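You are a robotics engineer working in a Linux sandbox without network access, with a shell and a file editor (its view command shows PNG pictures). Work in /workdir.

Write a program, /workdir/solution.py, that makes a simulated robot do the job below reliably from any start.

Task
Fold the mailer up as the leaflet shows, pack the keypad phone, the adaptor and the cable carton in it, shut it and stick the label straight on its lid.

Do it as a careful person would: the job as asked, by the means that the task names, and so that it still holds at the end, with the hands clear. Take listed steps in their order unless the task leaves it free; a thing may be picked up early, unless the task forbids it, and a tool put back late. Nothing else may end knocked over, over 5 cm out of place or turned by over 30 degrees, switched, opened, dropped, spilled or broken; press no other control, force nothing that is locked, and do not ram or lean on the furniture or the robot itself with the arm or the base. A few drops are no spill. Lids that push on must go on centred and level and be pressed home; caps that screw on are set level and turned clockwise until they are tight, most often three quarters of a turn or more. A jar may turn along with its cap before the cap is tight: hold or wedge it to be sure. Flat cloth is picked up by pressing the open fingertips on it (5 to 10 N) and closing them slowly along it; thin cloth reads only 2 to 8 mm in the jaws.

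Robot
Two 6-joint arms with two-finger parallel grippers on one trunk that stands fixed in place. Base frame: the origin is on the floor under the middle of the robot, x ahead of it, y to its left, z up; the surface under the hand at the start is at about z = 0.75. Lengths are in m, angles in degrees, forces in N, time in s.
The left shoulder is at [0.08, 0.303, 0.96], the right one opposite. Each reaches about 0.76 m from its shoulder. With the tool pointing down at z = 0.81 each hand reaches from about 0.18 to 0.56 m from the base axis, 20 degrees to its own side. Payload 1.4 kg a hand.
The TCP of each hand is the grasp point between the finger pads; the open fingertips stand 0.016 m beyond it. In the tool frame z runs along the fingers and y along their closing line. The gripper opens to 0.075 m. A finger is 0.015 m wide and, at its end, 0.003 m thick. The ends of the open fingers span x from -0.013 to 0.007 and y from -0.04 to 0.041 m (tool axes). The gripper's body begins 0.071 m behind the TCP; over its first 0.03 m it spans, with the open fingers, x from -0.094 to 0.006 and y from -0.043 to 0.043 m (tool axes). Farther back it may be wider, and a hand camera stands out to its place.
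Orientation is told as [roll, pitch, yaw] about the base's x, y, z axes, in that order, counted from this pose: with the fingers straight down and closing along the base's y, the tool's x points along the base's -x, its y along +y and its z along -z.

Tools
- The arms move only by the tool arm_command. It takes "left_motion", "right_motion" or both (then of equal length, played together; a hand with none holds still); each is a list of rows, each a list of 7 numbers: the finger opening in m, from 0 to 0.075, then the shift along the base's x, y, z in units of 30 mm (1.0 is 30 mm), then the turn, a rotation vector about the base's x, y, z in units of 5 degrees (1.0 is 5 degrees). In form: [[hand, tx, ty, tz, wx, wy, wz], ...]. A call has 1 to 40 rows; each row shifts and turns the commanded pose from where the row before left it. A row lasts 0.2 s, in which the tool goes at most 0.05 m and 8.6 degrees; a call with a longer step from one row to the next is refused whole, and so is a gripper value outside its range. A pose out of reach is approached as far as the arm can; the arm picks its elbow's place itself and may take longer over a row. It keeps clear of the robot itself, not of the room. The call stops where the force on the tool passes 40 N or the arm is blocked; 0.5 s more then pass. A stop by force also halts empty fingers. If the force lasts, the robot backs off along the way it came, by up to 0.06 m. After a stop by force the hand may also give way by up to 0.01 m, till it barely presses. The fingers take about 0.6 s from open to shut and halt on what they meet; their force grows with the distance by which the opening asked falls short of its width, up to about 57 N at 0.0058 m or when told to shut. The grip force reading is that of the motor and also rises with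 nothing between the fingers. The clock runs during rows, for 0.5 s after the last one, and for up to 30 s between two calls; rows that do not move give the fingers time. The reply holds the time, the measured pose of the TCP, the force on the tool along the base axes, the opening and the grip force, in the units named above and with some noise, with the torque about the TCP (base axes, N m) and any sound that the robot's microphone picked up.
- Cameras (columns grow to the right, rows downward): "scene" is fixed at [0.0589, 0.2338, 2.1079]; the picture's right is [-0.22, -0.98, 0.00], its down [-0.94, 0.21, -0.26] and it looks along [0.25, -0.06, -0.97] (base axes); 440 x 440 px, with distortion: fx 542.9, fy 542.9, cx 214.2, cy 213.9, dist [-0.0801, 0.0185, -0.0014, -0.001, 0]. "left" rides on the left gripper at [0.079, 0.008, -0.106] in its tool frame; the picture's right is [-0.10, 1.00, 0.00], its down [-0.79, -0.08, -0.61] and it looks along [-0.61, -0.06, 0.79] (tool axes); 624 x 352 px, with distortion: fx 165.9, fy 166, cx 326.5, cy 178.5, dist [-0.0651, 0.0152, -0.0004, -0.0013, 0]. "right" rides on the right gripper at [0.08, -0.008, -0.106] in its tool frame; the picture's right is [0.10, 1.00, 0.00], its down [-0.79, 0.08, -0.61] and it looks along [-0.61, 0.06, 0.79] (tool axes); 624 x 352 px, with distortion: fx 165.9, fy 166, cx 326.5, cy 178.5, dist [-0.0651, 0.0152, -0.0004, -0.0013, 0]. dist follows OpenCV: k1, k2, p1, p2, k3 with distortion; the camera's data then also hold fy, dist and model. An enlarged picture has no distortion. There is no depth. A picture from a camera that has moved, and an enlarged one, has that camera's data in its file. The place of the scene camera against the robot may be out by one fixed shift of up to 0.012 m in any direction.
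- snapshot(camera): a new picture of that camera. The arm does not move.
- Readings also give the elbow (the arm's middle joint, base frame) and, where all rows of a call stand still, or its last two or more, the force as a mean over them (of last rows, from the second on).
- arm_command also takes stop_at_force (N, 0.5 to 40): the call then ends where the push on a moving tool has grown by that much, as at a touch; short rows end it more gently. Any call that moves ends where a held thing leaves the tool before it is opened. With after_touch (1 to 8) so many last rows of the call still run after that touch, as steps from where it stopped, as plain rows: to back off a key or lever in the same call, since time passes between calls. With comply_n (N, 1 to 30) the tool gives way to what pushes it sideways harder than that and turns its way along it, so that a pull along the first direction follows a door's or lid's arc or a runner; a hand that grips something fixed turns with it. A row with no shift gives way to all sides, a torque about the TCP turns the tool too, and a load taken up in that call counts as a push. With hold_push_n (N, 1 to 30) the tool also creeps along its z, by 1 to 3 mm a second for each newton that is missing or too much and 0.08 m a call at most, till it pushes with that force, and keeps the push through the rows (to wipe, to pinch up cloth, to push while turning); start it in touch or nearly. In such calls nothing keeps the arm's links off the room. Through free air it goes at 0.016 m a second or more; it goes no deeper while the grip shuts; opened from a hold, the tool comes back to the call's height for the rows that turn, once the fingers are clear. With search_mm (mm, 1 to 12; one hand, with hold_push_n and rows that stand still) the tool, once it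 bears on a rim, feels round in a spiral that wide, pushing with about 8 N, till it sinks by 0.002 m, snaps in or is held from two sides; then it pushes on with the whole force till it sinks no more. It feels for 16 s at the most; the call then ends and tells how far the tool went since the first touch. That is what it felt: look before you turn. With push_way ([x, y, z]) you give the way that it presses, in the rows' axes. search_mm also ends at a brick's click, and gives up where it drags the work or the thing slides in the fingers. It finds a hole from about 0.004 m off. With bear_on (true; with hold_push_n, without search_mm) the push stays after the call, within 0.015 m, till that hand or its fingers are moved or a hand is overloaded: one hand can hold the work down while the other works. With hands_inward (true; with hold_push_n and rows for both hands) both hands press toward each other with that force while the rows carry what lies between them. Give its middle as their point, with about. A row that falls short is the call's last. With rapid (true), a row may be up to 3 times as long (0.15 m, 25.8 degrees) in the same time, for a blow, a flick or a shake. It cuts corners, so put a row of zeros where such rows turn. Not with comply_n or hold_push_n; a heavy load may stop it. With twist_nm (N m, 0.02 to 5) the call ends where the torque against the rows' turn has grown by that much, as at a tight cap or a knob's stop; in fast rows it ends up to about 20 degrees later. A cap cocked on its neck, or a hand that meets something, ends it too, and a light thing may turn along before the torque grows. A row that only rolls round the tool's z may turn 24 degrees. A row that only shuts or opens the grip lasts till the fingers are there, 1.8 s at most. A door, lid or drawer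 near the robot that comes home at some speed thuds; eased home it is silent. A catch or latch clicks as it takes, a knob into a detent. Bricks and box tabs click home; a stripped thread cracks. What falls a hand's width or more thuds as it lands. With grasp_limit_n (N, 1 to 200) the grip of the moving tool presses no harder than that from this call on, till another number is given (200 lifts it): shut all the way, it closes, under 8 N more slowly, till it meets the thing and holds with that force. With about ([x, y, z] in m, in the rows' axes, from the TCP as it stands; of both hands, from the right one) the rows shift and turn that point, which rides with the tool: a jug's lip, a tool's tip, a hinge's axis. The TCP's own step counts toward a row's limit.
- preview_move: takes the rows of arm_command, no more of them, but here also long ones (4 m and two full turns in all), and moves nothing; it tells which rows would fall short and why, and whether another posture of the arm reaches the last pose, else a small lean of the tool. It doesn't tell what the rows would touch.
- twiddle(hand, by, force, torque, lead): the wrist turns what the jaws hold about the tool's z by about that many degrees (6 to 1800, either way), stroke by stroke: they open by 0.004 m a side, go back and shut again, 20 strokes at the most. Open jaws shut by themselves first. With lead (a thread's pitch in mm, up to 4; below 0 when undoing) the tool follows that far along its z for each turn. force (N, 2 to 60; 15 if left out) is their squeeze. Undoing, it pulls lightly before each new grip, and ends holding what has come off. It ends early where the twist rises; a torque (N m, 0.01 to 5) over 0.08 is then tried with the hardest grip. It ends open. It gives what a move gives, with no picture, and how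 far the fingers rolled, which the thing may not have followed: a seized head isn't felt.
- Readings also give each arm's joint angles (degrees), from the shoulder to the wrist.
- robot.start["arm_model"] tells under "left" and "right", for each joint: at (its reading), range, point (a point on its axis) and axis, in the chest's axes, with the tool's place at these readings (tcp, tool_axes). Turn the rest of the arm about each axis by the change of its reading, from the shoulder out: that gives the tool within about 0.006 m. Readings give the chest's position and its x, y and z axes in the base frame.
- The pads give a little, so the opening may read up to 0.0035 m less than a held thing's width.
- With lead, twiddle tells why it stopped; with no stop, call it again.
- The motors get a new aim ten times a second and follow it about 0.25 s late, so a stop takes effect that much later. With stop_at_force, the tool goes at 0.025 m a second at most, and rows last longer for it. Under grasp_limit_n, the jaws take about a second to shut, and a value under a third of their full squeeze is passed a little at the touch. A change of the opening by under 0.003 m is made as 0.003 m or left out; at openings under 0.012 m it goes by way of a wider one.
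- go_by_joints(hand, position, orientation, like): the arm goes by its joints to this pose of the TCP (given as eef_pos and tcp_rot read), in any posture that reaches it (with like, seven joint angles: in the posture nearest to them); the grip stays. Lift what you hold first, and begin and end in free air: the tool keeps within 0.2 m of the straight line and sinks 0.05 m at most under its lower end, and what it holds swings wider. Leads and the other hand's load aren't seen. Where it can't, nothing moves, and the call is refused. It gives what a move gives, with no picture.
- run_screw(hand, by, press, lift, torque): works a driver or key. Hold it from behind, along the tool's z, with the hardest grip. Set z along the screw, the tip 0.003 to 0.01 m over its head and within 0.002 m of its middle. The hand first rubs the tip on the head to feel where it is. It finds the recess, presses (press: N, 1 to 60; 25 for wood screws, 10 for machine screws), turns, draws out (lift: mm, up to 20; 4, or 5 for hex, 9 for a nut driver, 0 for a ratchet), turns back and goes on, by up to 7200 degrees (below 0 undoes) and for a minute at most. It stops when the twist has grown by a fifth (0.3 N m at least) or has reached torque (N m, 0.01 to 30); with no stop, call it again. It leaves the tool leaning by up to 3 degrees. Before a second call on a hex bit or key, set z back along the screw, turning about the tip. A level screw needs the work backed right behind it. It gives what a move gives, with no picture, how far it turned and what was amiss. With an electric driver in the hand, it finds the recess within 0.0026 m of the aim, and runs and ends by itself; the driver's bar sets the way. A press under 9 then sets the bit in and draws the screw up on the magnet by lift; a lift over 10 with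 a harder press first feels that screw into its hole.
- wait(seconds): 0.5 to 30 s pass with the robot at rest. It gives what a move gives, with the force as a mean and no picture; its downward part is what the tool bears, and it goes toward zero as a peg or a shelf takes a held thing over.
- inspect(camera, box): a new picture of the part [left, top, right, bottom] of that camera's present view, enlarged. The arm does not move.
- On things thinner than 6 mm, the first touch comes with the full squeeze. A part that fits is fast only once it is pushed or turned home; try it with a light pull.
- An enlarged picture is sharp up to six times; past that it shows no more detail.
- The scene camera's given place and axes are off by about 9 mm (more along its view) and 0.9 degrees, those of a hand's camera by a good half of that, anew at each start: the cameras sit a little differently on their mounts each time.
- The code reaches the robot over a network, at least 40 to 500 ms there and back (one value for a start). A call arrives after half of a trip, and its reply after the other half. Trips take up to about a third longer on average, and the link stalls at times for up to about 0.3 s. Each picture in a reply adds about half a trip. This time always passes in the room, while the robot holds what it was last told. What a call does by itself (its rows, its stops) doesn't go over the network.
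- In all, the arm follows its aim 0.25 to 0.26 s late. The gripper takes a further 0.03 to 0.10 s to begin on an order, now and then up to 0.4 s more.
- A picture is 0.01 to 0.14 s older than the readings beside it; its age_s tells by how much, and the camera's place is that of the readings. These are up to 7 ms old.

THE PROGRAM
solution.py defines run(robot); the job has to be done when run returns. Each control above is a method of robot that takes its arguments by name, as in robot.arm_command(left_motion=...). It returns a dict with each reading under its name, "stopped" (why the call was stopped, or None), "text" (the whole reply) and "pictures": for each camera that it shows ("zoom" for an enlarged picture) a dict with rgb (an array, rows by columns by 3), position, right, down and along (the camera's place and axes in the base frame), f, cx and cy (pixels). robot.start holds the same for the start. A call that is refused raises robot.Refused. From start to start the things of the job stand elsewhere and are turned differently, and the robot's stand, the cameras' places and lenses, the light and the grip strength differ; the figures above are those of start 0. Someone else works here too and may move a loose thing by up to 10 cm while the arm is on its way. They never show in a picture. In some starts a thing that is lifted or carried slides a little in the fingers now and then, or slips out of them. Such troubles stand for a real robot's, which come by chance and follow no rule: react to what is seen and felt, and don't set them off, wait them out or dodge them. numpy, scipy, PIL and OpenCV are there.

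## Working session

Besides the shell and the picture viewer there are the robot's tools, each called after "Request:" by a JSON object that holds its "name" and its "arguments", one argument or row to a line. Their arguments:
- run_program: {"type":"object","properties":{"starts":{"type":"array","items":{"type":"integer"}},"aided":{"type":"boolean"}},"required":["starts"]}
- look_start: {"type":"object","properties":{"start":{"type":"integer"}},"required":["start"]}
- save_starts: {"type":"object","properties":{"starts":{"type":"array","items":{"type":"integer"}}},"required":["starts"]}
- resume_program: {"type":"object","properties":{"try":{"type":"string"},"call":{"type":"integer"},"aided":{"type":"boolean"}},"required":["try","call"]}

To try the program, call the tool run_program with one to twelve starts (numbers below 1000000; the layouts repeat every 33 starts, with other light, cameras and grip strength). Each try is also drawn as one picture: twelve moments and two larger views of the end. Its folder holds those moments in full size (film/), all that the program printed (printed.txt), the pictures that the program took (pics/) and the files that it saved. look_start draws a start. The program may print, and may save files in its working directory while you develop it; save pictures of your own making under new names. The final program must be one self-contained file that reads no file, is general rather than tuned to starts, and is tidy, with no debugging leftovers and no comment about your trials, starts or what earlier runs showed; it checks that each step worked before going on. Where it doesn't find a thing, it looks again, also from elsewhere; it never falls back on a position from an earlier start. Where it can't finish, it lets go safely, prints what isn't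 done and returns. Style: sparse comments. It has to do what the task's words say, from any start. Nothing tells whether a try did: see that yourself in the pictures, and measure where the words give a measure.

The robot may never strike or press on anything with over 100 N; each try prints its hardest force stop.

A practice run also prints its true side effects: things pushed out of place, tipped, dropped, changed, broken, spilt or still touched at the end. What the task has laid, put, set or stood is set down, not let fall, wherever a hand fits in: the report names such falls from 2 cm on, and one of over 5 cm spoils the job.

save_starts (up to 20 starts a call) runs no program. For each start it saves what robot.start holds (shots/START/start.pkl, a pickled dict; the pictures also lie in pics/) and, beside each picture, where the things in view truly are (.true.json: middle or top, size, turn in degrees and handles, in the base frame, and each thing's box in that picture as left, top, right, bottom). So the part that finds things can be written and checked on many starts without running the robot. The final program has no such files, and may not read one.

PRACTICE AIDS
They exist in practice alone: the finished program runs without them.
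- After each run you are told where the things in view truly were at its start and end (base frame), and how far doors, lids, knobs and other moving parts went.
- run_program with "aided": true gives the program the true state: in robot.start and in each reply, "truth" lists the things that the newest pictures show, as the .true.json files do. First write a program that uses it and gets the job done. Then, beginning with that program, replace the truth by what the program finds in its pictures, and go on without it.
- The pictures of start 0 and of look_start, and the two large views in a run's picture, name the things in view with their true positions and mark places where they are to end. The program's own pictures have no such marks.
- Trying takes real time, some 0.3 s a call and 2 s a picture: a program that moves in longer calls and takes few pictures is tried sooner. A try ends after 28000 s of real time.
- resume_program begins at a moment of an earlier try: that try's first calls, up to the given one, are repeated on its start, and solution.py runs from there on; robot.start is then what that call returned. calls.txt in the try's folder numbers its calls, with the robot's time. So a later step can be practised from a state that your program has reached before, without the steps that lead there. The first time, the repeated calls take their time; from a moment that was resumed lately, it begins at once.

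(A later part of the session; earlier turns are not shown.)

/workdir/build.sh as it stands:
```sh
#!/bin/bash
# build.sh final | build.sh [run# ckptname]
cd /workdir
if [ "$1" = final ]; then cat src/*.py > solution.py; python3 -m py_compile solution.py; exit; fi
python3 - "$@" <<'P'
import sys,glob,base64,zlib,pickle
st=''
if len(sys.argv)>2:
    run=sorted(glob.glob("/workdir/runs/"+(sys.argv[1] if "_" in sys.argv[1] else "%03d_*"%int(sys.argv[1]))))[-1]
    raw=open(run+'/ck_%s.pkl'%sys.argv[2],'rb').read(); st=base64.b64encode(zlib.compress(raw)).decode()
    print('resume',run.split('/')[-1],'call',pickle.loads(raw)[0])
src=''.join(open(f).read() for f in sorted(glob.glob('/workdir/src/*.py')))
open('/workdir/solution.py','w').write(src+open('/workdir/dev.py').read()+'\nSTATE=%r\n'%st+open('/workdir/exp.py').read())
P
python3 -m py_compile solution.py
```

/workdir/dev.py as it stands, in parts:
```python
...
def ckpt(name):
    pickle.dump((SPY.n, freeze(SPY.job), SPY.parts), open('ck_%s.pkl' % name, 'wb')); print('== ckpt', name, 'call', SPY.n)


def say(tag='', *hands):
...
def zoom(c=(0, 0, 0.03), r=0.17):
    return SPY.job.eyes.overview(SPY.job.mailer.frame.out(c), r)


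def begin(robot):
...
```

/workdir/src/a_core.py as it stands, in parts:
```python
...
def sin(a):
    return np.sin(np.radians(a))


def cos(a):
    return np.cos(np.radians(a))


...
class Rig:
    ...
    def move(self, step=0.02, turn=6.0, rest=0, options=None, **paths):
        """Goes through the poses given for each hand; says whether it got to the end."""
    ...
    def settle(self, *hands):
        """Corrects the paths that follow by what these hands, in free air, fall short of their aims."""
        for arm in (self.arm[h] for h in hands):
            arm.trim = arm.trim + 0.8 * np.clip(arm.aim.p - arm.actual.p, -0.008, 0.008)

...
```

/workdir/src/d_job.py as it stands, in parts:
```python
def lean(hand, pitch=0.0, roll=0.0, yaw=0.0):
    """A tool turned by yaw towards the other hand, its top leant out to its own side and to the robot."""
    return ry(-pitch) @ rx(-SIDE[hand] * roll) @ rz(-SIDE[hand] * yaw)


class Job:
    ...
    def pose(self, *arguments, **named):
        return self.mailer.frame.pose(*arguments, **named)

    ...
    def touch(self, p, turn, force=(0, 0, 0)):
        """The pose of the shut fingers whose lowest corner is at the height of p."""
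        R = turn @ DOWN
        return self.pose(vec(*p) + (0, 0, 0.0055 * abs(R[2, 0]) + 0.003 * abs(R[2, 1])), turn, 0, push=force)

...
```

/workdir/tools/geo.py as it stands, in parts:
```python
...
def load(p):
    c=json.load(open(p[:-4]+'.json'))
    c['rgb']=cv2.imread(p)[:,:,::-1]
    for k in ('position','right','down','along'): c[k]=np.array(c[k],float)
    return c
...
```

```bash
cd /workdir && cat src/b_see.py src/c_eyes.py
```

```text
class View:
    """A picture and the camera that took it."""

    def __init__(self, picture):
        self.rgb = np.asarray(picture["rgb"])
        self.o = vec(*picture["position"])
        axes = np.column_stack([picture[k] for k in ("right", "down", "along")])
        self.R = Rotation.from_matrix(axes).as_matrix()
        self.f = vec(picture["f"], picture.get("fy", picture["f"]))
        self.c = vec(picture["cx"], picture["cy"])
        self.dist = np.zeros(5) if picture.get("dist") is None else vec(*picture["dist"])
        self.size = vec(*self.rgb.shape[1::-1])
        self.log = np.log(cv2.GaussianBlur(self.rgb.astype(np.float32), (0, 0), 0.8) + 6)
        self.hue = cv2.GaussianBlur(self.log[..., [1, 0]] - self.log[..., [0, 2]], (0, 0), 1.0)

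    def moved(self, x, pivot):
        view, turn = copy.copy(self), expm(x[3:])
        view.o, view.R = pivot + turn @ (self.o - pivot) + x[:3], turn @ self.R
        return view

    def project(self, P):
        Q = (P - self.o) @ self.R
        n = np.clip(Q[..., :2] / np.maximum(Q[..., 2:], 1e-3), -4, 4)
        x, y = n[..., 0], n[..., 1]
        k1, k2, p1, p2, _ = self.dist
        r = x * x + y * y
        s = 1 + k1 * r + k2 * r * r
        return np.stack([x * s + 2 * p1 * x * y + p2 * (r + 2 * x * x),
                         y * s + p1 * (r + 2 * y * y) + 2 * p2 * x * y], -1) * self.f + self.c

    def rays(self, px):
        n = ((np.asarray(px, float) - self.c) / self.f).reshape(-1, 1, 2)
        n = cv2.undistortPoints(n, np.eye(3), self.dist)[:, 0]
        return np.c_[n, np.ones(len(n))] @ self.R.T

    def lift(self, px, z):
        d = self.rays(px)
        return self.o + d * (z - self.o[2]) / d[:, 2:]

    def shows(self, px, margin=0):
        return ((px > margin) & (px < self.size - 1 - margin)).all(-1)

    def sample(self, image, px):
        px = px.astype(np.float32)
        return cv2.remap(image, px[..., 0], px[..., 1], cv2.INTER_LINEAR, borderMode=cv2.BORDER_REPLICATE)


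def mirrored(half):
    return half + [(u, -v) for u, v in half[::-1]]


def blank_panels():
    """Each panel's parent, the way it reaches out from its crease, and its outline in mm."""
    panels = {
        "floor": (None, (0, 0), mirrored([(-54, 95.7), (54, 95.7)])),
        "front": ("floor", (-1, 0), mirrored([(-106, 2), (-109, 8), (-116.2, 10.5), (-116.2, 92.2), (-54, 92.2)])),
        "back": ("floor", (1, 0), mirrored([(54, 92.2), (117, 92.2)])),
        "lid": ("back", (1, 0), mirrored([(117, 84.5), (221.5, 84.5)])),
        "tuck": ("lid", (1, 0), mirrored([(221.5, 80), (260, 80), (272, 74), (278, 57)])),
    }
    ear = [(56.5, 92.2), (56.5, 139), (60, 142), (99.5, 142), (113.5, 118), (115, 92.2)]
    sides = {
        "front ear": ("front", [(-u, v) for u, v in ear[::-1]]),
        "back ear": ("back", ear),
        "outer": ("floor", [(-55.5, 95.7), (-55.5, 158.8), (55.5, 158.8), (55.5, 95.7)]),
        "top": ("outer", [(-52, 158.8), (-52, 165.6), (52, 165.6), (52, 158.8)]),
        "inner": ("top", [(-52, 165.6), (-48.5, 227.6), (48.5, 227.6), (52, 165.6)]),
        "wing": ("lid", [(120, 84.5), (126, 103), (137, 117), (151, 130), (164, 138.5), (196, 138.5), (215, 84.5)]),
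    }
    for hand, s in SIDE.items():
        for name, (parent, outline) in sides.items():
            parent = f"{hand} {parent}" if parent in sides else parent
            panels[f"{hand} {name}"] = (parent, (0, s), [(u, s * v) for u, v in outline[::s]])
    return panels


class Mailer:
    """Where the mailer lies and how far each crease is folded."""

    PANELS = blank_panels()
    CARD = 0.003

    def __init__(self, frame, folds=None):
        self.frame = frame
        self.folds = dict.fromkeys(self.PANELS, 0.0) | (folds or {})

    def varied(self, x, names=()):
        f = self.frame
        folds = {n: self.folds[n] + np.degrees(a) for n, a in zip(names, x[3:])}
        return Mailer(Frame(f.o[0] + x[0], f.o[1] + x[1], f.yaw + np.degrees(x[2])), self.folds | folds)

    @classmethod
    def outline(cls, name):
        flat = np.array(cls.PANELS[name][2]) / 1000
        return np.c_[flat, np.full(len(flat), cls.CARD / 2)]

    def placements(self):
        """For each panel, the turn and shift that take it from the flat blank to its place."""
        placed = {None: (self.frame.R, self.frame.o)}
        for name, (parent, way, _) in self.PANELS.items():
            R, t = placed[parent]
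            if self.folds[name]:
                way = vec(*way, 0)
                crease = way * (self.outline(name) @ way).min() + (0, 0, self.CARD / 2)
                turn = expm(cross(way, (0, 0, 1)) * np.radians(self.folds[name]))
                R, t = R @ turn, t + R @ (crease - turn @ crease)
            placed[name] = R, t
        del placed[None]
        return placed

    def polygons(self):
        return {name: self.outline(name) @ R.T + t for name, (R, t) in self.placements().items()}

    def silhouette(self, view):
        mask = np.zeros(view.rgb.shape[:2], np.uint8)
        for corners in self.polygons().values():
            ring = np.concatenate([np.linspace(a, b, 4, False) for a, b in zip(corners, np.roll(corners, -1, 0))])
            cv2.fillPoly(mask, [np.round(view.project(ring) * 8).astype(np.int32)], 1, shift=3)
        return mask


def rim_samples(spacing=0.005):
    """Points along the edges of all panels, each with its edge's direction and its panel's number."""
    rows = []
    for k, name in enumerate(Mailer.PANELS):
        corners = Mailer.outline(name)
        for a, b in zip(corners, np.roll(corners, -1, 0)):
            n = int(np.linalg.norm(b - a) / spacing)
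            rows += [np.r_[a + (b - a) * (i + 0.5) / n, unit(b - a), k] for i in range(n) if n > 1]
    rows = np.array(rows)
    return rows[:, :3], rows[:, 3:6], rows[:, 6].astype(int)


RIM, RIM_WAY, RIM_PANEL = rim_samples()


def rim(mailer, eye):
    """The edge samples on the faces turned to the eye, their directions and the ways out of the card."""
    R, t = (np.array(a)[RIM_PANEL] for a in zip(*mailer.placements().values()))
    P, way, normal = np.einsum("nij,nj->ni", R, RIM) + t, np.einsum("nij,nj->ni", R, RIM_WAY), R[:, :, 2]
    facing = np.sign(((eye - P) * normal).sum(1))[:, None]
    return P + facing * normal * Mailer.CARD / 2, way, np.cross(normal, way)


def find_edges(view, mailer, reach):
    """Where, within reach pixels of the model's outline, the picture turns from card to bench."""
    P, way, out = rim(mailer, view.o)
    px = view.project(P)
    along = view.project(P + 1e-3 * way) - px
    normal = along[:, ::-1] * (-1, 1) / (np.linalg.norm(along, axis=1)[:, None] + 1e-9)
    normal *= np.sign((normal * (view.project(P + 1e-3 * out) - px)).sum(1))[:, None]
    ray = P - view.o
    use = view.shows(px, 8) & (ray @ view.R[:, 2] > 0.4 * np.linalg.norm(ray, axis=1))
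    beyond = px[:, None] + normal[:, None] * vec(2.5, 4, 6)[:, None]
    use &= ~view.sample(mailer.silhouette(view), beyond).any(1)
    s = np.arange(-reach - 4, reach + 4.1, 0.5)
    line = px[:, None] + normal[:, None] * s[:, None]
    hue, light = view.sample(view.hue, line), view.sample(view.log, line)[..., 1]

    def drop(a, k):
        return a[:, 8 - k:len(s) - 8 - k] - a[:, 8 + k:len(s) - 8 + k]

    score = drop(hue[..., 0], 6) + 0.3 * drop(light, 4) if reach > 5 else drop(light, 2)
    score *= (hue[:, :-16, 1] > 0.25) & (hue[:, 16:, 1] > 0.35) & (drop(hue[..., 0], 8) > 0.05)
    j, i = np.clip(score.argmax(1), 1, score.shape[1] - 2), np.arange(len(P))
    a, b, c = score[i, j - 1], score[i, j], score[i, j + 1]
    offset = s[8 + j] + 0.5 * np.clip(0.5 * (a - c) / np.minimum(a - 2 * b + c, -1e-6), -1, 1)
    found = use & (b > 0.1)
    return found, (px + normal * offset[:, None])[found], normal[found], use.sum()


def fit_outline(vary, spread, reaches):
    """Fits the unknowns of vary(x) -> (views, mailer) to the outline seen in the pictures.

    Gives them, their covariance and the share of the outline that was found where it should be.
    """
    x = np.zeros(len(spread))
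    for reach in reaches:
        views, mailer = vary(x)
        edges = [find_edges(view, mailer, reach) for view in views]

        def misses(x):
            views, mailer = vary(x)
            return np.concatenate([((view.project(rim(mailer, view.o)[0][found]) - px) * normal).sum(1)
                                   for view, (found, px, normal, _) in zip(views, edges)])

        miss, scale = misses(x), max(0.5, reach / 5)
        J = np.column_stack([(misses(x + d) - miss) / 1e-5 for d in 1e-5 * np.eye(len(x))])
        step = np.zeros(len(x))
        for _ in range(12):
            weight = 1 / (scale ** 2 + (miss + J @ step) ** 2)
            information = (J.T * weight) @ J / 4 + np.diag(spread ** -2.0)
            step = -np.linalg.solve(information, (J.T * weight) @ miss / 4 + x / spread ** 2)
        x = x + step
    share = (abs(miss + J @ step) < 1).sum() / max(1, sum(e[3] for e in edges))
    return x, np.linalg.inv(information), share


def search_blank(view, near=None, cell=0.004):
    """Matches the flat blank, at every place and heading or near a frame, against the card's colour."""
    n = int(0.31 / cell)
    middle, span = (vec(0.45, 0), 0.28) if near is None else (near.o, 0.05)
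    steps = cell * np.arange(-n - int(span / cell), n + int(span / cell) + 1)
    x, y = np.meshgrid(middle[0] + steps, middle[1] + steps, indexing="ij")
    P = np.dstack([x, y, np.full_like(x, BENCH)])
    px, ray = view.project(P), P - view.o
    hue = view.sample(view.hue, px)
    warm = view.shows(px) & (ray @ view.R[:, 2] > 0.4 * np.linalg.norm(ray, axis=2))
    warm &= (hue[..., 1] > 0.3) & (hue[..., 0] < -0.05)
    if warm.sum() < 100:
        return 0.0, Mailer(near or Frame(*middle, 0))
    pale = hue[..., 0] - 0.4 * hue[..., 1]
    split = np.percentile(pale[warm], [25, 92]).mean()
    card = np.where(warm, np.clip((pale - split) / 0.08, -1, 1), 0).astype(np.float32)
    best = (-np.inf,)
    for yaw in range(-180, 180, 4) if near is None else near.yaw + np.arange(-8, 9, 2):
        shape = np.zeros((2 * n + 1, 2 * n + 1), np.uint8)
        for corners in Mailer(Frame(0, 0, yaw)).polygons().values():
            cv2.fillPoly(shape, [np.round((corners[:, 1::-1] / cell + n) * 8).astype(np.int32)], 1, shift=3)
        pattern = 2.0 * shape - cv2.dilate(shape, np.ones((11, 11), np.uint8))
        score = cv2.matchTemplate(card, pattern.astype(np.float32), cv2.TM_CCORR) / abs(pattern).sum()
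        i, j = np.unravel_index(score.argmax(), score.shape)
        best = max(best, (score[i, j], x[i + n, 0], y[0, j + n], yaw))
    return best[0], Mailer(Frame(*best[1:]))


def about(view_pivot, pivot, axes):
    """The shifts and turns about one pivot that unit moves along and about these axes make at another."""
    return np.block([[axes, np.cross(axes.T, view_pivot - pivot).T], [np.zeros((3, 3)), axes]])


class Eyes:
    """The three cameras, with what has been learnt of their errors and those of the arms."""

    SCENE_SPREAD = vec(0.008, 0.008, 0.012, 0.015, 0.015, 0.015)
    FINGER_TIPS = np.array([(0.006, -0.039, TIP), (0.006, 0.039, TIP)])

    def __init__(self, rig):
        self.rig = rig
        self.scene_error = np.zeros(6)
        self.scene = View(rig.robot.start["pictures"]["scene"])

    def take(self, camera, box=None):
        """A picture as the robot gives it, with the state of the arm that carries the camera."""
        if box is None:
            view = View(self.rig.robot.snapshot(camera=camera)["pictures"][camera])
        else:
            view = View(self.rig.robot.inspect(camera=camera, box=[int(b) for b in box])["pictures"]["zoom"])
        arm = self.rig.arm.get(camera)
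        return camera, view, arm and arm.reading, arm and arm.error_terms(arm.q)

    def placed(self, shot):
        camera, view, tool, terms = shot
        if camera == "scene":
            return view.moved(self.scene_error, view.o)
        errors = self.rig.arm[camera].errors
        mount = np.r_[tool.R @ errors[-6:-3], tool.R @ errors[-3:]]
        return view.moved(mount, view.o).moved(terms @ errors[:-6], tool.p)

    def look(self, camera, box=None):
        return self.placed(self.take(camera, box))

    def scene_box(self, centre, radius):
        view = self.scene.moved(self.scene_error, self.scene.o)
        half = min(radius * view.f[0] / ((centre - view.o) @ view.R[:, 2]), view.size.min() / 2 - 1)
        middle = np.clip(view.project(centre), half, view.size - 1 - half)
        return [*(middle - half), *(middle + half)]

    def overview(self, centre, radius):
        return self.look("scene", self.scene_box(centre, radius))

    def finger_tips(self, shots):
        """The pixels of the two open fingertips: the peaks of what stays dark in all these pictures."""
        _, view, tool, _ = shots[0]
        light, found = np.max([shot[1].rgb[..., 0] for shot in shots], 0).astype(float), []
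        expected = view.project(tool.p + self.FINGER_TIPS @ tool.R.T)
        mm = np.linalg.norm(expected[0] - expected[1]) / 78
        for x, y in expected:
            left, top = int(x - 14 * mm), int(y - 14 * mm)
            patch = cv2.GaussianBlur(light[top:int(y + 22 * mm), left:int(x + 14 * mm)], (0, 0), 0.8)
            dark = patch < 0.55 * np.median(patch[:int(6 * mm)])
            count, labels, stats, _ = cv2.connectedComponentsWithStats(dark.astype(np.uint8))
            if count < 2:
                return None
            ys, xs = np.nonzero(labels == 1 + stats[1:, cv2.CC_STAT_AREA].argmax())
            found.append((left + xs[ys < ys.min() + mm].mean(), top + ys.min() - 0.5))
        shift = np.array(found) - expected
        return np.array(found) if (abs(shift[0] - shift[1]) < (7 * mm, 2.5 * mm)).all() else None

    def calibrate(self, shots, tips, mailer):
        """Fits the errors of arms and cameras, and the blank's place, to pictures of the flat blank."""
        n = len(Arm.MEAN)
        part = {"left": slice(0, n), "right": slice(n, 2 * n), "scene": slice(2 * n, 2 * n + 6)}
        spread = np.r_[Arm.SPREAD, Arm.SPREAD, self.SCENE_SPREAD, 0.1, 0.1, 0.5]
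        mean = np.r_[Arm.MEAN, Arm.MEAN, np.zeros(9)]
        sightings = [self.first_sight(shot, mailer) for shot in shots]
        for _ in range(3):
            now = np.r_[self.rig.arm["left"].errors, self.rig.arm["right"].errors, self.scene_error, 0, 0, 0]
            blocks = []
            for shot, (seen, pivot, covariance) in ((a, b) for a, b in zip(shots, sightings) if b):
                camera, view, tool, terms = shot
                placed, frame, A = self.placed(shot), mailer.frame, np.zeros((6, len(now)))
                turn = frame.R @ seen.R @ placed.R.T
                y = np.r_[frame.out(seen.o) - pivot - turn @ (placed.o - pivot), logm(turn)]
                A[:, -3:] = -about(pivot, frame.o, np.eye(3))[:, [0, 1, 5]]
                if camera == "scene":
                    A[:, part[camera]] = about(pivot, placed.o, np.eye(3))
                else:
                    A[:, part[camera]] = np.c_[terms, about(pivot, placed.o, tool.R)]
                root = np.linalg.inv(np.linalg.cholesky(covariance + np.diag([0.0008] * 3 + [0.003] * 3) ** 2))
                blocks.append((root @ A, root @ y))
            for shot, px in tips:
                camera, view, tool, _ = shot
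                errors, A = self.rig.arm[camera].errors[-6:], np.zeros((4, len(now)))

                def shown(e):
                    mounted = view.moved(np.r_[tool.R @ e[:3], tool.R @ e[3:]], view.o)
                    return mounted.project(tool.p + self.FINGER_TIPS @ tool.R.T).ravel() / (0.003 * view.f[0])

                A[:, part[camera].stop - 6:part[camera].stop] = np.transpose(
                    [(shown(errors + d) - shown(errors)) / 1e-5 for d in 1e-5 * np.eye(6)])
                blocks.append((A, px.ravel() / (0.003 * view.f[0]) - shown(errors)))
            weights = np.ones(len(blocks))
            for _ in range(4):
                step = np.linalg.lstsq(np.vstack([np.diag(1 / spread)] + [w * A for w, (A, _) in zip(weights, blocks)]),
                                       np.concatenate([(mean - now) / spread] + [w * y for w, (_, y) in zip(weights, blocks)]),
                                       rcond=None)[0]
                misfit = np.array([np.mean((A @ step - y) ** 2) for A, y in blocks])
                weights = 1 / np.sqrt(1 + misfit / 4)
            for hand in HANDS:
                self.rig.arm[hand].errors = (now + step)[part[hand]]
            self.scene_error = (now + step)[part["scene"]]
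            mailer = mailer.varied(step[-3:])
        return mailer, misfit

    def first_sight(self, shot, mailer):
        """The camera's pose in the blank's frame, as this picture alone gives it."""
        camera, _, tool, _ = shot
        view = self.placed(shot)
        pivot = mailer.frame.o if camera == "scene" else tool.p
        score, near = search_blank(view, mailer.frame)
        x, covariance, share = fit_outline(lambda x: ([view.moved(x, pivot)], near),
                                           vec(0.02, 0.02, 0.02, 0.1, 0.1, 0.1), (16, 12, 8, 5, 3, 3))
        if share < 0.3:
            return None
        seen = view.moved(x, pivot)
        seen.o, seen.R = near.frame.into(seen.o), near.frame.R.T @ seen.R
        return seen, pivot, covariance
```

```bash
cd /workdir && cat src/d_job.py dev.py exp.py
```

```text
def lean(hand, pitch=0.0, roll=0.0, yaw=0.0):
    """A tool turned by yaw towards the other hand, its top leant out to its own side and to the robot."""
    return ry(-pitch) @ rx(-SIDE[hand] * roll) @ rz(-SIDE[hand] * yaw)


class Job:
    def __init__(self, robot):
        self.rig = Rig(robot)
        self.arm = self.rig.arm
        self.eyes = Eyes(self.rig)
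        self.mailer = Mailer(Frame(0.4, 0, 0))

    @property
    def frame(self):
        return self.mailer.frame

    def pose(self, *arguments, **named):
        return self.mailer.frame.pose(*arguments, **named)

    def park(self, *hands):
        spots = {h: Pose(vec(0.26, SIDE[h] * 0.47, 0.96), rz(SIDE[h] * 20) @ DOWN, OPEN) for h in hands}
        self.rig.move(0.04, 7.5, **spots)

    def find_blank(self):
        view = self.eyes.overview(vec(0.45, 0, BENCH), 0.45)
        score, mailer = search_blank(view)
        x, _, share = fit_outline(lambda x: ([view], mailer.varied(x)), vec(0.02, 0.02, 0.1), (6, 4, 3))
        self.mailer = mailer.varied(x)
        return score, share

    def calibrate(self, frame, places):
        shots, tips = [self.eyes.take("scene", self.eyes.scene_box(self.frame.out((0.07, 0, 0)), 0.29))], []
        for hand in HANDS:
            close = []
            for u, v, z, *turn in places:
                self.rig.move(0.04, 7.5, **{hand: frame.pose((u, SIDE[hand] * v, z), lean(hand, *turn), OPEN)})
                shots.append(self.eyes.take(hand))
                if turn[0] > 20:
                    close.append(self.eyes.take(hand, (256, 110, 396, 210)))
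            px = self.eyes.finger_tips(close) if close else None
            if px is not None:
                tips.append((close[0], px))
            self.rig.nudge(hand, (0, 0, 0.06), 0.04)
            self.park(hand)
        self.mailer, misfit = self.eyes.calibrate(shots, tips, self.mailer)
        return misfit

    def touch(self, p, turn, force=(0, 0, 0)):
        """The pose of the shut fingers whose lowest corner is at the height of p."""
        R = turn @ DOWN
        return self.pose(vec(*p) + (0, 0, 0.0055 * abs(R[2, 0]) + 0.003 * abs(R[2, 1])), turn, 0, push=force)

    def drag(self, frames, spots):
        """Presses two fingertips on these spots of the flat blank and slides it through the frames."""
        start, paths, ends = self.frame, {}, {}
        for hand, spot in spots.items():
            turn = rz(-start.yaw) @ lean(hand, 5, 25, 45)
            first = self.touch((*spot, Mailer.CARD), turn)
            way = [f.out((*spot, 0)) - start.out((*spot, 0)) for f in [start] + frames]
            path = [first, first.pushing((0, 0, -5))]
            for a, b in zip(way, way[1:]):
                push = 3.2 * unit(b - a + 1e-9) - (0, 0, 5)
                path += [first.shifted(a).pushing(push), first.shifted(b).pushing(push)]
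            last = first.shifted(way[-1])
            paths[hand] = path + [last.pushing((0, 0, -5)), last, last.shifted((0, 0, 0.02))]
            ends[hand] = last.shifted((0, 0, 0.1))
        self.rig.move(0.04, 7.5, **{h: p[0].shifted((0, 0, 0.08)) for h, p in paths.items()})
        self.rig.move(0.012, **paths)
        self.rig.move(0.04, **ends)
        self.park(*HANDS)


ROUGH = ((-0.02, 0.06, 0.12, 10, 10, 30), (0.0, 0.12, 0.12, 0, 25, 90))
FINE = ((0.0, 0.22, 0.09, 0, 10, 90), (0.08, 0.15, 0.09, 25, 30, 70), (-0.02, 0.12, 0.09, 0, 40, 90),
        (-0.11, 0.02, 0.07, 5, 10, 80), (-0.04, -0.03, 0.09, 30, 20, 40), (-0.07, 0.15, 0.06, -5, -10, 0),
        (0.0, 0.08, 0.08, 30, 0, -20), (-0.02, 0.02, 0.04, 15, 0, 0))


# ---------------- development only ----------------
import base64, pickle, zlib, traceback
np.set_printoptions(precision=3, suppress=True, linewidth=200)


def freeze(o):
    if isinstance(o, Spy): return ('@spy',)
    if isinstance(o, dict): return {k: freeze(v) for k, v in o.items() if k not in ('pictures', 'truth', 'text')}
    if isinstance(o, list): return [freeze(v) for v in o]
    if type(o).__name__ in ('Rig', 'Arm', 'Pose', 'Frame', 'Eyes', 'View', 'Mailer', 'Job', 'Thing'):
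        d = {k: v for k, v in vars(o).items() if not (type(o).__name__ == 'Eyes' and k == 'rig') and k not in ('log', 'hue')}
        if 'rgb' in d: d['rgb'] = None
        return ('@', type(o).__name__, freeze(d))
    return o


def thaw(o, spy):
    if isinstance(o, tuple) and len(o) and isinstance(o[0], str) and o[0] == '@spy': return spy
    if isinstance(o, tuple) and len(o) and isinstance(o[0], str) and o[0] == '@':
        x = object.__new__(globals()[o[1]]); vars(x).update(thaw(o[2], spy)); return x
    if isinstance(o, dict): return {k: thaw(v, spy) for k, v in o.items()}
    if isinstance(o, list): return [thaw(v, spy) for v in o]
    return o


class Spy:
    def __init__(s, robot):
        s.r = robot; s.start = robot.start; s.Refused = robot.Refused; s.n = 0; s.parts = {}; s.seen = []; s.note(robot.start)
        s.job = None; s.fmax = 0

    def note(s, r):
        for t in r.get('truth') or []: s.parts[t['name']] = t
        if r.get('truth'): s.seen = [t['name'] for t in r['truth']]

    def __getattr__(s, name):
        f = getattr(s.r, name)

        def call(**k):
            r = f(**k); s.n += 1; s.note(r)
            if r['stopped']: print('  [%d] STOP' % s.n, r['stopped'][:70])
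            for l in r['text'].split('\n'):
                if name == 'arm_command' and l.strip() and not l.startswith(('clock', 'left_', 'right_', 'chest', 'left joints', 'right joints')): print('  [%d] >>' % s.n, l[:220])
            return r
        return call


SPY = None


def ckpt(name):
    pickle.dump((SPY.n, freeze(SPY.job), SPY.parts), open('ck_%s.pkl' % name, 'wb')); print('== ckpt', name, 'call', SPY.n)


def say(tag='', *hands):
    s, j = SPY, SPY.job
    f = j.mailer.frame; out = '%d %s' % (s.n, tag)
    for h in hands:
        a = j.rig.arm[h]
        out += ' %s%s F%s w%.0f' % (h[0].upper(), np.round(f.into(a.actual.point()) * 1000).astype(int), np.round(a.force @ f.R).astype(int), a.reading.w * 1000)
    if 'mailer' in s.parts:
        m = s.parts['mailer']
        out += ' m%s %.0f' % (np.round(f.into(m['centre']) * 1000).astype(int), wrap(m['yaw'] + 90 - f.yaw)) + (' t%.0f' % m['tilt'] if m['tilt'] else '')
        out += ' ' + ' '.join('%s=%.0f' % (''.join(x[0] for x in n.split()[1:]) + ('g' if 'wing' in n else ''), s.parts[n]['now']) for n in sorted(s.seen) if 'now' in s.parts[n] and abs(s.parts[n]['now']) > 1.4)
    print(out.replace('[ ', '[').replace('[ ', '[').replace('   ', ' ').replace('  ', ' '))


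def zoom(c=(0, 0, 0.03), r=0.17):
    return SPY.job.eyes.overview(SPY.job.mailer.frame.out(c), r)


def begin(robot):
    global SPY
    SPY = Spy(robot)
    if STATE:
        SPY.n, frozen, parts = pickle.loads(zlib.decompress(base64.b64decode(STATE)))
        SPY.parts = parts | SPY.parts
        SPY.job = thaw(frozen, SPY); SPY.job.eyes.rig = SPY.job.rig; SPY.job.arm = SPY.job.rig.arm
    else:
        SPY.job = Job(SPY)
    return SPY.job
def run(robot):
    j=begin(robot); rig=j.rig; L,R='left','right'
    TL=lean(L,5,35,90)
    P=lambda u,z,p=-3,f=(0,0,0),v=-0.03,r=0: j.touch((u,v,z),lean(R,p,r,90),f)
    H=lambda z,f=(0,0,0): j.touch((0.042,-0.005,z),TL,f)
    rig.move(0.04,7.5,left=H(0.08),right=P(-0.127,0.08))
    rig.move(0.015,left=H(0.012),right=P(-0.127,0.012)); rig.settle(L,R); say('over',L,R)
    rig.move(0.01,left=[H(0.003),H(0.003,(0,0,-14))],right=[P(-0.127,0),P(-0.127,0,f=(0,0,-2.5))]); say('down',L,R)
    rig.move(0.005,right=[P(-0.119,0,f=(f,0,-2.5)) for f in (1,2,3,4,5)]); say('in',L,R)
    rig.move(0.005,right=[P(-0.119,0,f=(5,0,z)) for z in (-2,-1.5,-1,-0.5)]); say('unload',R)
    def A(a,f=4.5): return P(-0.054-0.065*cos(a),0.065*sin(a),-3-a*0.3,(f*cos(a),0,-f*sin(a)))
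    rig.move(0.02,right=[A(a) for a in (10,20,30,40,50)]); say('a50',R)
    rig.move(0.02,right=[A(50,0),P(-0.135,0.05,0),P(-0.14,0.02,35,r=20)]); say('off',R)
    rig.move(0.01,right=[P(-0.135,0.006,35,r=20)]); say('low',R)
    rig.move(0.005,right=[P(-0.108,0.006,35,r=20)]); say('under',R)
    def arc(a,r=0.05): return j.pose((-0.054-r*cos(a)-0.004*sin(a),-0.03-0.025*a/170,0.0015+r*sin(a)+0.005*max(0,-cos(a))),lean(R,35-20*a/170,20+10*a/170,90),0)
    for a0,a1 in ((10,30),(30,60),(60,90),(90,130),(130,168)):
        rig.move(0.006,right=[arc(a) for a in np.linspace(a0,a1,4)]); say('arc%d'%a1,R)
    rig.move(0.008,right=[arc(a) for a in (150,130,110,90,75)]+[arc(75,0.09)]); say('back',R)
    zoom(); ckpt('front')
```

```bash
cd /workdir && ls runs | tail -8 && ls view && cat tools/mont.py && cat tools/env.py && ls runs/024_start22 && nproc && free -g
```

```text
019_start22
020_start22
021_start22
022_start13
022_start22
023_start22
024_start22
025_start22
a.png
b.png
c22.txt
m0.png
m1.png
m2.png
import sys,cv2,glob,numpy as np
# mont.py run pattern cols size [i0 i1]
run=sorted(glob.glob('/workdir/runs/*'))[-1] if sys.argv[1]=='-' else glob.glob('/workdir/runs/%03d_*'%int(sys.argv[1]))[0]
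fs=sorted(f for p in sys.argv[2].split(',') for f in glob.glob(run+('/pics/*%s*.png'%p if not p.startswith('/') else p)))
cols=int(sys.argv[3]); W=int(sys.argv[4])
if len(sys.argv)>5: fs=fs[int(sys.argv[5]):int(sys.argv[6])]
ims=[]
for f in fs:
    im=cv2.imread(f); h,w=im.shape[:2]
    im=cv2.resize(im,(W,int(W*h/w)),interpolation=cv2.INTER_AREA if W<w else cv2.INTER_CUBIC)
    cv2.putText(im,f.split('/')[-1][:-4],(4,14),0,0.5,(0,255,255),1); ims.append(im)
rows=[]
for i in range(0,len(ims),cols):
    a=ims[i:i+cols]; H=max(x.shape[0] for x in a)
    a=[np.pad(x,((0,H-x.shape[0]),(0,0),(0,0))) for x in a]
    a+=[np.zeros((H,W,3),np.uint8)]*(cols-len(a)); rows.append(np.hstack(a))
cv2.imwrite('/workdir/view/a.png',np.vstack(rows)); print(run,len(fs))
import sys,pickle,time,glob; sys.path.insert(0,'/workdir/tools')
exec(''.join(open(f).read() for f in sorted(glob.glob('/workdir/src/*.py'))))
np.set_printoptions(precision=3,suppress=True,linewidth=200)
START=pickle.load(open('/workdir/shots/22/start.pkl','rb'))
calls.txt
ck_cal.pkl
ck_front.pkl
film
film.png
pics
printed.txt
solution.py
2
               total        used        free      shared  buff/cache   available
Mem:               3           0           3           0           0           3
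Swap:              0           0           0
```

View /workdir/start0/pics/000_scene.png

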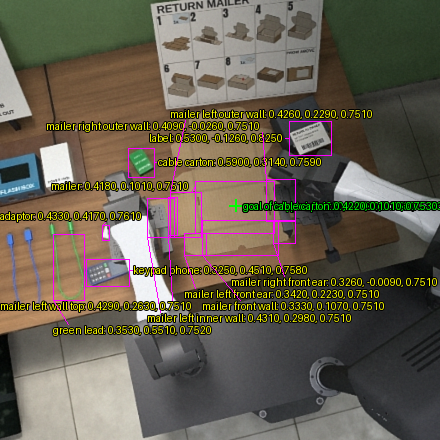

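View /workdir/runs/024_start22/film.png

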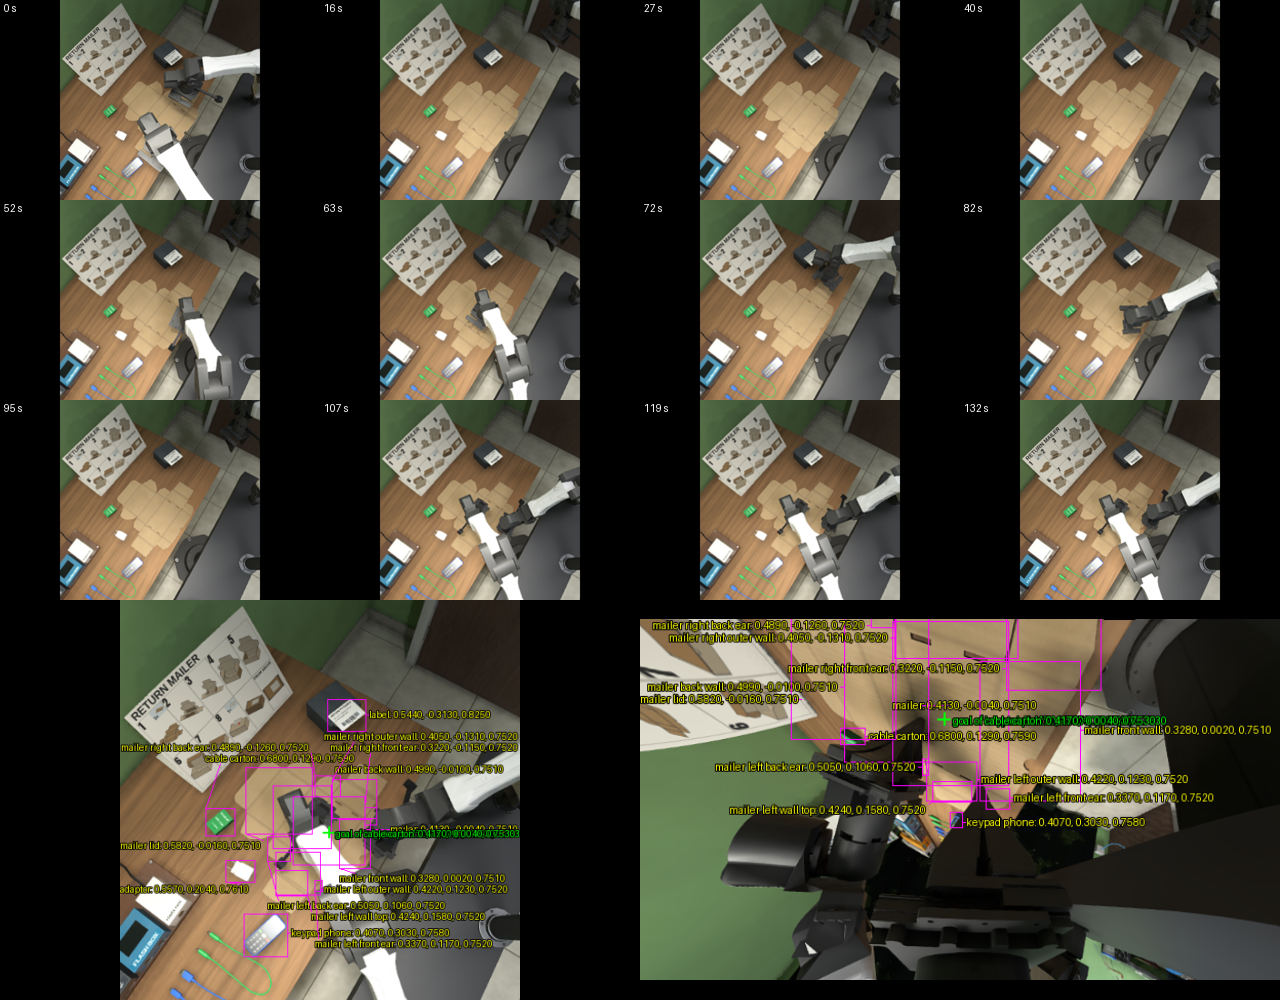

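```bash
cd /workdir && cat runs/024_start22/printed.txt | tail -30; cat tools/layouts.py; python3 tools/layouts.py | head -50
```

```text
(np.float64(0.8901753682024169), np.float64(1.0)) [ 0.404 -0.001  0.75 ] -3.3181325919418954
[0.034 0.231 0.11  0.252 0.233 0.317 0.996 0.278 0.454 0.426 0.111 0.231 0.646 1.241 1.934 0.101 0.492 0.831 0.776] [ 0.403 -0.001  0.75 ] -3.518501264603722
63 cal m[10 -2 2] -0 
== ckpt cal call 63
65 over L[41 -5 16] F[-1 1 2] w0 R[-127 -31 13] F[0 0 2] w0 m[10 -2 2] -0 
66 down L[37 -2 0] F[0 1 17] w0 R[-128 -31 4] F[-2 -2 8] w0 m[10 -2 1] -0 
67 in L[37 -2 0] F[0 1 18] w0 R[-97 -29 9] F[-1 -1 1] w0 m[10 -2 1] -0 
68 unload R[-90 -23 15] F[0 -1 -1] w0 m[10 -2 1] -0 
69 a50 R[-79 -31 48] F[-2 -1 -1] w0 m[10 -2 1] -0 
70 off R[-139 -31 25] F[0 1 1] w0 m[10 -2 1] -0 
71 low R[-134 -31 7] F[-1 1 0] w0 m[10 -2 1] -0 
72 under R[-116 -30 7] F[-11 -4 11] w0 m[10 -2 1] -0 
73 arc30 R[-99 -32 30] F[1 -1 -1] w0 m[10 -2 1] -0 
74 arc60 R[-83 -37 48] F[0 0 -1] w0 m[10 -2 1] -0 
75 arc90 R[-56 -41 55] F[-1 -1 1] w0 m[10 -2 1] -0 
76 arc130 R[-23 -47 46] F[-2 -1 1] w0 m[10 -2 1] -0 
77 arc168 R[-12 -50 22] F[-7 -5 5] w0 m[10 -2 1] -0 
78 back R[-81 -39 91] F[0 0 -1] w0 m[10 -2 1] -0 
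== ckpt front call 79
import json,numpy as np
def truth(i):
    d={}
    for k in ['scene','left','right']:
        for t in json.load(open(f'/workdir/shots/{i}/pics/000_{k}.true.json'))['things']: d[t['name']]=t
    return d
if __name__=='__main__':
  for i in range(33):
    d=truth(i)
    f=lambda n,o=0:('%4d %4d %4d'%(d[n]['centre'][0]*1000,d[n]['centre'][1]*1000,(d[n].get('yaw',0)+o+180)%360-180)) if n in d else ' '*14
    print('%2d'%i,'M',f('mailer',90),'| L',f('label',90),'| P',f('keypad phone'),'| A',f('adaptor'),'| C',f('cable carton'),'|',f('green lead')[:9])
 0 M  418  101   -4 | L  530 -126    9 | P  325  451 -173 | A  433  417 -119 | C  590  314  108 |  353  551
 1 M  401  -30   -1 | L  472 -260   -7 | P  352  323   20 | A  521  245   39 | C  472  347  -30 |  353  451
 2 M  483  -68 -122 | L  469 -414   11 | P  381  135  111 | A  494  232  131 | C  721   96  -59 |          
 3 M  424  -12    0 | L  509 -290  -27 | P  419  319  101 | A  715  196 -148 | C  555  261  -12 |  403  401
 4 M  406 -109  106 | L  437 -281  -12 | P  240  252  155 | A  479  223   14 | C  356  300  -62 |  303  401
 5 M  326   66  -17 | L  403 -262   -4 | P  229  319   -3 | A  342  374    0 | C  524  248   -1 |          
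 6 M  380   25   16 | L  520 -287   -7 | P  426  333  113 | A  656  244 -109 | C  539  268 -123 |          
 7 M  422  122    4 | L  393 -222    5 | P  379  410 -145 | A  545  344  160 | C  557  441  120 |          
 8 M  446   42  -21 | L  545 -300  -26 | P  412  260  -65 | A  633  246  156 | C  726  126 -166 |          
 9 M  355    6  -17 | L  388 -309    7 | P  426  337 -146 | A  557  267 -132 | C  535  173  105 |          
10 M  433  -86  -29 | L  393 -408   -8 | P  331  172  -11 | A  514  205    3 | C  417  198   -5 |  403  351
11 M  465  104  -87 | L  390 -315    0 | P  408  281  -75 | A  623  292  116 | C  514  367   28 |          
12 M  413  -57   24 | L  416 -358   -8 | P  390  271   77 | A  556  208  147 | C  632  230   -3 |  403  401
13 M  361   28    4 | L  492 -286   21 | P  355  357  131 | A  561  262   79 | C  627  171  -80 |  353  451
14 M  368  135    5 | L  484 -156    7 | P  323  420  140 | A  550  330 -119 | C  453  349  -92 |  353  551
15 M  405  136  -25 | L  543 -134    5 | P  384  422   -8 | A  667  326   76 | C  484  441  -55 |          
16 M  442   10    4 | L  554 -224  -12 | P  434  315  -68 | A  695  184  -19 | C  554  240  -63 |  403  451
17 M  538   35 -180 | L  621 -251   -3 | P  413  391   21 | A  431  252  166 | C  592  378 -127 |  453  501
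18 M  447  -67  -28 | L  453 -413   10 | P  410  228   28 | A  658   92 -123 | C  624  189   80 |  403  351
19 M  472 -176   80 | L  479 -389   -5 | P  287  127  -12 | A  593  194   18 | C  402  261   30 |  353  351
20 M  461   42   -8 | L  602 -214   20 | P  453  373  -63 | A  601  234  -79 | C  655  341  -84 |  453  501
21 M  406  -85    5 | L  473 -350   -1 | P  426  214 -145 | A  548  128   93 | C  543  213  162 |  353  351
22 M  383   -5   -6 | L  544 -313  -16 | P  407  303  165 | A  557  204  -84 | C  680  129  166 |          
23 M  336  -52   -2 | L  433 -259  -12 | P  297  299  175 | A  487  351  -39 | C  589  182   52 |          
24 M  380   88  -11 | L  447 -204    4 | P  560  334   96 | A  666  331  162 | C  405  424  166 |          
25 M  360  -57    4 | L  451 -356    0 | P  534  164    2 | A  302  255  130 | C  413  299  108 |          
26 M  287   -6    3 | L  428 -308   18 | P  449  282  -29 | A  546  200  151 | C  654  294  137 |  303  451
27 M  356  -66   15 | L  368 -361    2 | P  287  312  -78 | A  402  307   34 | C  453  196  -79 |          
28 M  466   89  -10 | L  536 -263   32 | P  377  296  161 | A  508  393 -114 | C  630  278  123 |          
29 M  355   38   14 | L  448 -258   23 | P  309  375   64 | A  488  308   -2 | C  636  315  -92 |          
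30 M  390    9  -12 | L  522 -275  -22 | P  403  298   41 | A  518  315  -96 | C  575  164  -20 |  403  401
31 M  327    4   -5 | L  410 -224    4 | P  343  395  -69 | A  455  396   20 | C  515  300  102 |          
32 M  434   85   11 | L  558 -219   39 | P  374  376  110 | A  508  472 -110 | C  573  357   13 |  403  551
```

```bash
cd /workdir && python3 - <<'P'
import json,pickle
n,fr,parts=pickle.load(open('runs/024_start22/ck_front.pkl','rb'))
for k,t in parts.items():
    if k.startswith('mailer') and ('right' not in k): print(json.dumps(t)[:420])
P
grep -n "went\|moved" runs/024_start22/*.txt | head; sed -n 60,66p runs/024_start22/calls.txt | cut -c1-200; cat runs/013*/printed.txt | tail -30 | cut -c1-200; tail -32 runs/013*/solution.py | cut -c1-220
```

```text
{"name": "mailer", "centre": [0.413, -0.004, 0.751], "size": [0.191, 0.108, 0.003], "yaw": -94.0, "tilt": 0, "foot_top_z": [0.75, 0.753]}
{"name": "mailer inside", "top": [0.417, -0.004, 0.753], "size": [0.147, 0.081], "yaw": -94.0}
{"name": "mailer front wall", "centre": [0.328, 0.002, 0.751], "moves": "turns", "axis": [0.07, 1.0, 0.0], "pivot": [0.359, -0.001, 0.751], "now": -0.0, "shut_open": [90.0, 0.0]}
{"name": "mailer back wall", "centre": [0.499, -0.01, 0.751], "moves": "turns", "axis": [-0.07, -1.0, 0.0], "pivot": [0.467, -0.008, 0.751], "now": 0.0, "shut_open": [90.0, 0.0]}
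{"name": "mailer left front ear", "centre": [0.337, 0.117, 0.752], "handles": [[0.342, 0.135, 0.752]], "moves": "turns", "axis": [1.0, -0.07, 0.0], "pivot": [0.333, 0.094, 0.751], "now": 0.0, "shut_open": [90.0, 0.0]}
{"name": "mailer left wall top", "centre": [0.424, 0.158, 0.752], "moves": "turns", "axis": [1.0, -0.07, 0.0], "pivot": [0.424, 0.154, 0.752], "now": -0.0, "shut_open": [90.0, 0.0]}
{"name": "mailer left inner wall", "centre": [0.426, 0.192, 0.752], "handles": [[0.428, 0.215, 0.752]], "moves": "turns", "axis": [1.0, -0.07, 0.0], "pivot": [0.424, 0.161, 0.752], "now": -0.0, "shut_open": [90.0, 0.0]}
{"name": "mailer left outer wall", "centre": [0.422, 0.123, 0.752], "moves": "turns", "axis": [1.0, -0.07, 0.0], "pivot": [0.42, 0.091, 0.751], "now": 0.0, "shut_open": [90.0, 0.0]}
{"name": "mailer left back ear", "centre": [0.505, 0.106, 0.752], "handles": [[0.502, 0.125, 0.752]], "moves": "turns", "axis": [1.0, -0.07, 0.0], "pivot": [0.506, 0.082, 0.751], "now": 0.1, "shut_open": [90.0, 0.0]}
{"name": "mailer left lid wing", "centre": [0.59, 0.092, 0.752], "handles": [[0.602, 0.114, 0.752]], "moves": "turns", "axis": [1.0, -0.07, 0.0], "pivot": [0.586, 0.069, 0.752], "now": 0.0, "shut_open": [90.0, 0.0]}
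{"name": "mailer lid", "centre": [0.582, -0.016, 0.751], "moves": "turns", "axis": [-0.07, -1.0, 0.0], "pivot": [0.53, -0.012, 0.752], "now": -0.0, "shut_open": [90.0, 0.0]}
60 90.0 s arm_command
61 90.2 s snapshot
62 91.5 s arm_command
63 94.8 s arm_command
64 100.3 s arm_command
65 102.2 s arm_command
66 104.1 s arm_command
5 hold tip [-41  49   6] F [-3  7 19] w0 m [0 0 1] -96.0 0 
6 down tip [ -78 -152    0] F [1 0 3] w0 m [0 0 1] -96.0 0 
7 in tip [ -81 -142   -1] F [ 0 -4  5] w0 m [0 0 1] -96.0 0 
8 unload tip [ -83 -134    0] F [ 0 -4 -1] w0 m [0 0 1] -96.0 0 
9 5 tip [ -84 -133    3] F [-1 -5  0] w0 m [0 0 1] -96.0 0 rfe=4
10 10 tip [ -84 -133    6] F [ 0 -5  0] w0 m [0 0 1] -96.0 0 rfe=8
11 15 tip [ -84 -132   11] F [ 0 -5  0] w0 m [0 0 1] -96.0 0 rfe=13
12 20 tip [ -84 -131   14] F [ 0 -5  0] w0 m [0 0 1] -96.0 0 rfe=18
13 25 tip [ -84 -130   18] F [-2 -5  1] w0 m [0 0 1] -96.0 0 rfe=22
14 30 tip [ -84 -128   22] F [-1 -4  1] w0 m [0 0 1] -96.0 0 rfe=28
15 40 tip [ -84 -123   30] F [-1 -4  1] w0 m [0 0 1] -96.0 0 rfe=38
16 50 tip [ -79 -101   32] F [-1 -1 -1] w0 m [0 0 1] -96.0 0 rfe=15
17 60 tip [-79 -96  37] F [-2 -2  1] w0 m [0 0 1] -96.0 0 rfe=15
18 70 tip [-78 -92  39] F [-1 -2  1] w0 m [ 0 -1  1] -96.0 0 rfe=15
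19 80 tip [-79 -88  42] F [ 0 -2  1] w0 m [ 0 -1  1] -96.0 0 rfe=15
21 rel tip [ -78 -104   74] F [ 1  1 -1] w0 m [ 0 -1  1] -96.0 0 rfe=15
21 wait tip [ -78 -108   75] F [ 1  2 -1] w0 m [ 0 -1  1] -96.0 0 rfe=15
        m=s.parts['mailer']
        ang=' '.join('%s=%.0f'%(''.join(x[0] for x in n.split()[1:]),s.parts[n]['now']) for n in sorted(s.seen) if 'now' in s.parts[n] and abs(s.parts[n]['now'])>0.6)
        print('%d %s tip'%(s.n,tag),np.round(s.tip(h,off)*1000).astype(int),'F',np.round(s.M.T@s.r[h+'_contact_force']).astype(int),'w%.0f'%(s.r[h+'_width']*1000),'m',np.round(s.M.T@(m['centre']-s.o)*1000).astype(int),m[
    def zoom(s,c=(0,0,0.03),half=0.16):
        cam=s.scene
        P=s.o+s.M@V(*c)-cam['position']; z=P@cam['along']
        x=cam['f']*(P@cam['right'])/z+cam['cx'];y=cam['f']*(P@cam['down'])/z+cam['cy']; d=half*cam['f']/z
        r=s.robot.inspect(camera='scene',box=[int(max(0,x-d)),int(max(0,y-d)),int(min(439,x+d)),int(min(439,y+d))]); s.note(r); s.n+=1
    def snap(s,c):
        r=s.robot.snapshot(camera=c); s.note(r); s.n+=1
        return r['pictures'][c]
def run(robot):
    b=Bot(robot); b.frame(); b.scene=robot.start['pictures']['scene']
    Rl=rot('x',-25)@R0
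    Rr=R0
    off=(0,0.003,0.016)
    u=-0.078
    b.move(left=b.P((-0.05,0.02,0.12),Rl,0),right=b.P((u,-0.15,0.12),Rr,0.0,off),v=0.04)
    gl=b.P((-0.04,0.05,0.015),Rl,0); gr=b.P((u,-0.153,0.012),Rr,0.0,off)
    b.move(left=gl,right=gr); b.fix('left',gl); b.fix('right',gr)
    b.by('left',(0,0,-0.04),v=0.01); b.state('hold','left')
    b.by('right',(0,0,-0.014),v=0.005);b.state('down',off=off)
    b.by('right',(0,0.042,0),v=0.004);b.state('in',off=off)
    b.by('right',(0,0.0,0.008),v=0.0006);b.state('unload',off=off)
    L=0.0495-0.026
    for a in (5,10,15,20,25,30,40,50,60,70,80):
        t=np.radians(a)
        b.move(right=b.P((u,-0.0845-L*np.cos(t),0.04*np.sin(t)),rot('x',-a*0.3)@R0,0,off),v=0.002); b.state(str(a),off=off)
    b.snap('right')
    b.by('right',(0,-0.02,0.04));b.state('rel',off=off)
    b.r=robot.wait(seconds=5); b.note(b.r); b.state('wait')
    b.snap('right')
```

```bash
cd /workdir
cat > exp.py <<'E'
def run(robot):
    j=begin(robot); rig=j.rig; L,R='left','right'
    TL=lean(L,5,35,60)
    P=lambda u,z,p=0,f=(0,0,0),v=-0.05,r=5: j.touch((u,v,z),lean(R,p,r,90),f)
    H=lambda z,f=(0,0,0): j.touch((0.032,0.06,z),TL,f)
    rig.move(0.04,7.5,left=H(0.08),right=P(-0.127,0.08))
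    rig.move(0.015,left=H(0.012),right=P(-0.127,0.012)); rig.settle(L,R); say('over',L,R)
    rig.move(0.01,left=[H(0.003),H(0.003,(0,0,-18))],right=[P(-0.127,0),P(-0.127,0,f=(0,0,-2.5))]); say('down',L,R)
    rig.move(0.005,right=[P(-0.119,0,f=(f,0,-2.5)) for f in (1,2,3,4,5)]); say('in',L,R)
    rig.move(0.005,right=[P(-0.119,0,f=(5,0,z)) for z in (-2,-1.5,-1,-0.5)]); say('unload',R)
    def A(a,f=5): return P(-0.054-0.065*cos(a),0.062*sin(a),-a*0.3,(f*cos(a),0,-f*sin(a)))
    rig.move(0.02,right=[A(a) for a in (7,14,21)]); say('a21',R)
    rig.move(0.02,right=[A(a) for a in (28,35,42)]); say('a42',R)
    rig.move(0.02,right=[A(42,0),P(-0.135,0.05,0),P(-0.14,0.02,25,r=20)]); say('off',R)
    ckpt('pried')
    rig.move(0.01,right=[P(-0.135,0.005,25,r=20)]); say('low',R)
    rig.move(0.005,right=[P(-0.113,0.005,25,r=20)]); say('under',R)
    def arc(a,r=0.05): return j.pose((-0.054-r*cos(a)-0.004*sin(a),-0.05,0.0015+r*sin(a)+0.005*max(0,-cos(a))),lean(R,25-20*a/170,20,90),0)
    for a0,a1 in ((15,30),(30,60),(60,90),(90,130),(130,168)):
        rig.move(0.006,right=[arc(a) for a in np.linspace(a0,a1,4)]); say('arc%d'%a1,R)
    rig.move(0.008,right=[arc(a) for a in (150,130,110,90,75)]+[arc(75,0.09)]); say('back',R)
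    zoom(); ckpt('front')
E
./build.sh 24 cal
```

```text
resume 024_start22 call 63
```

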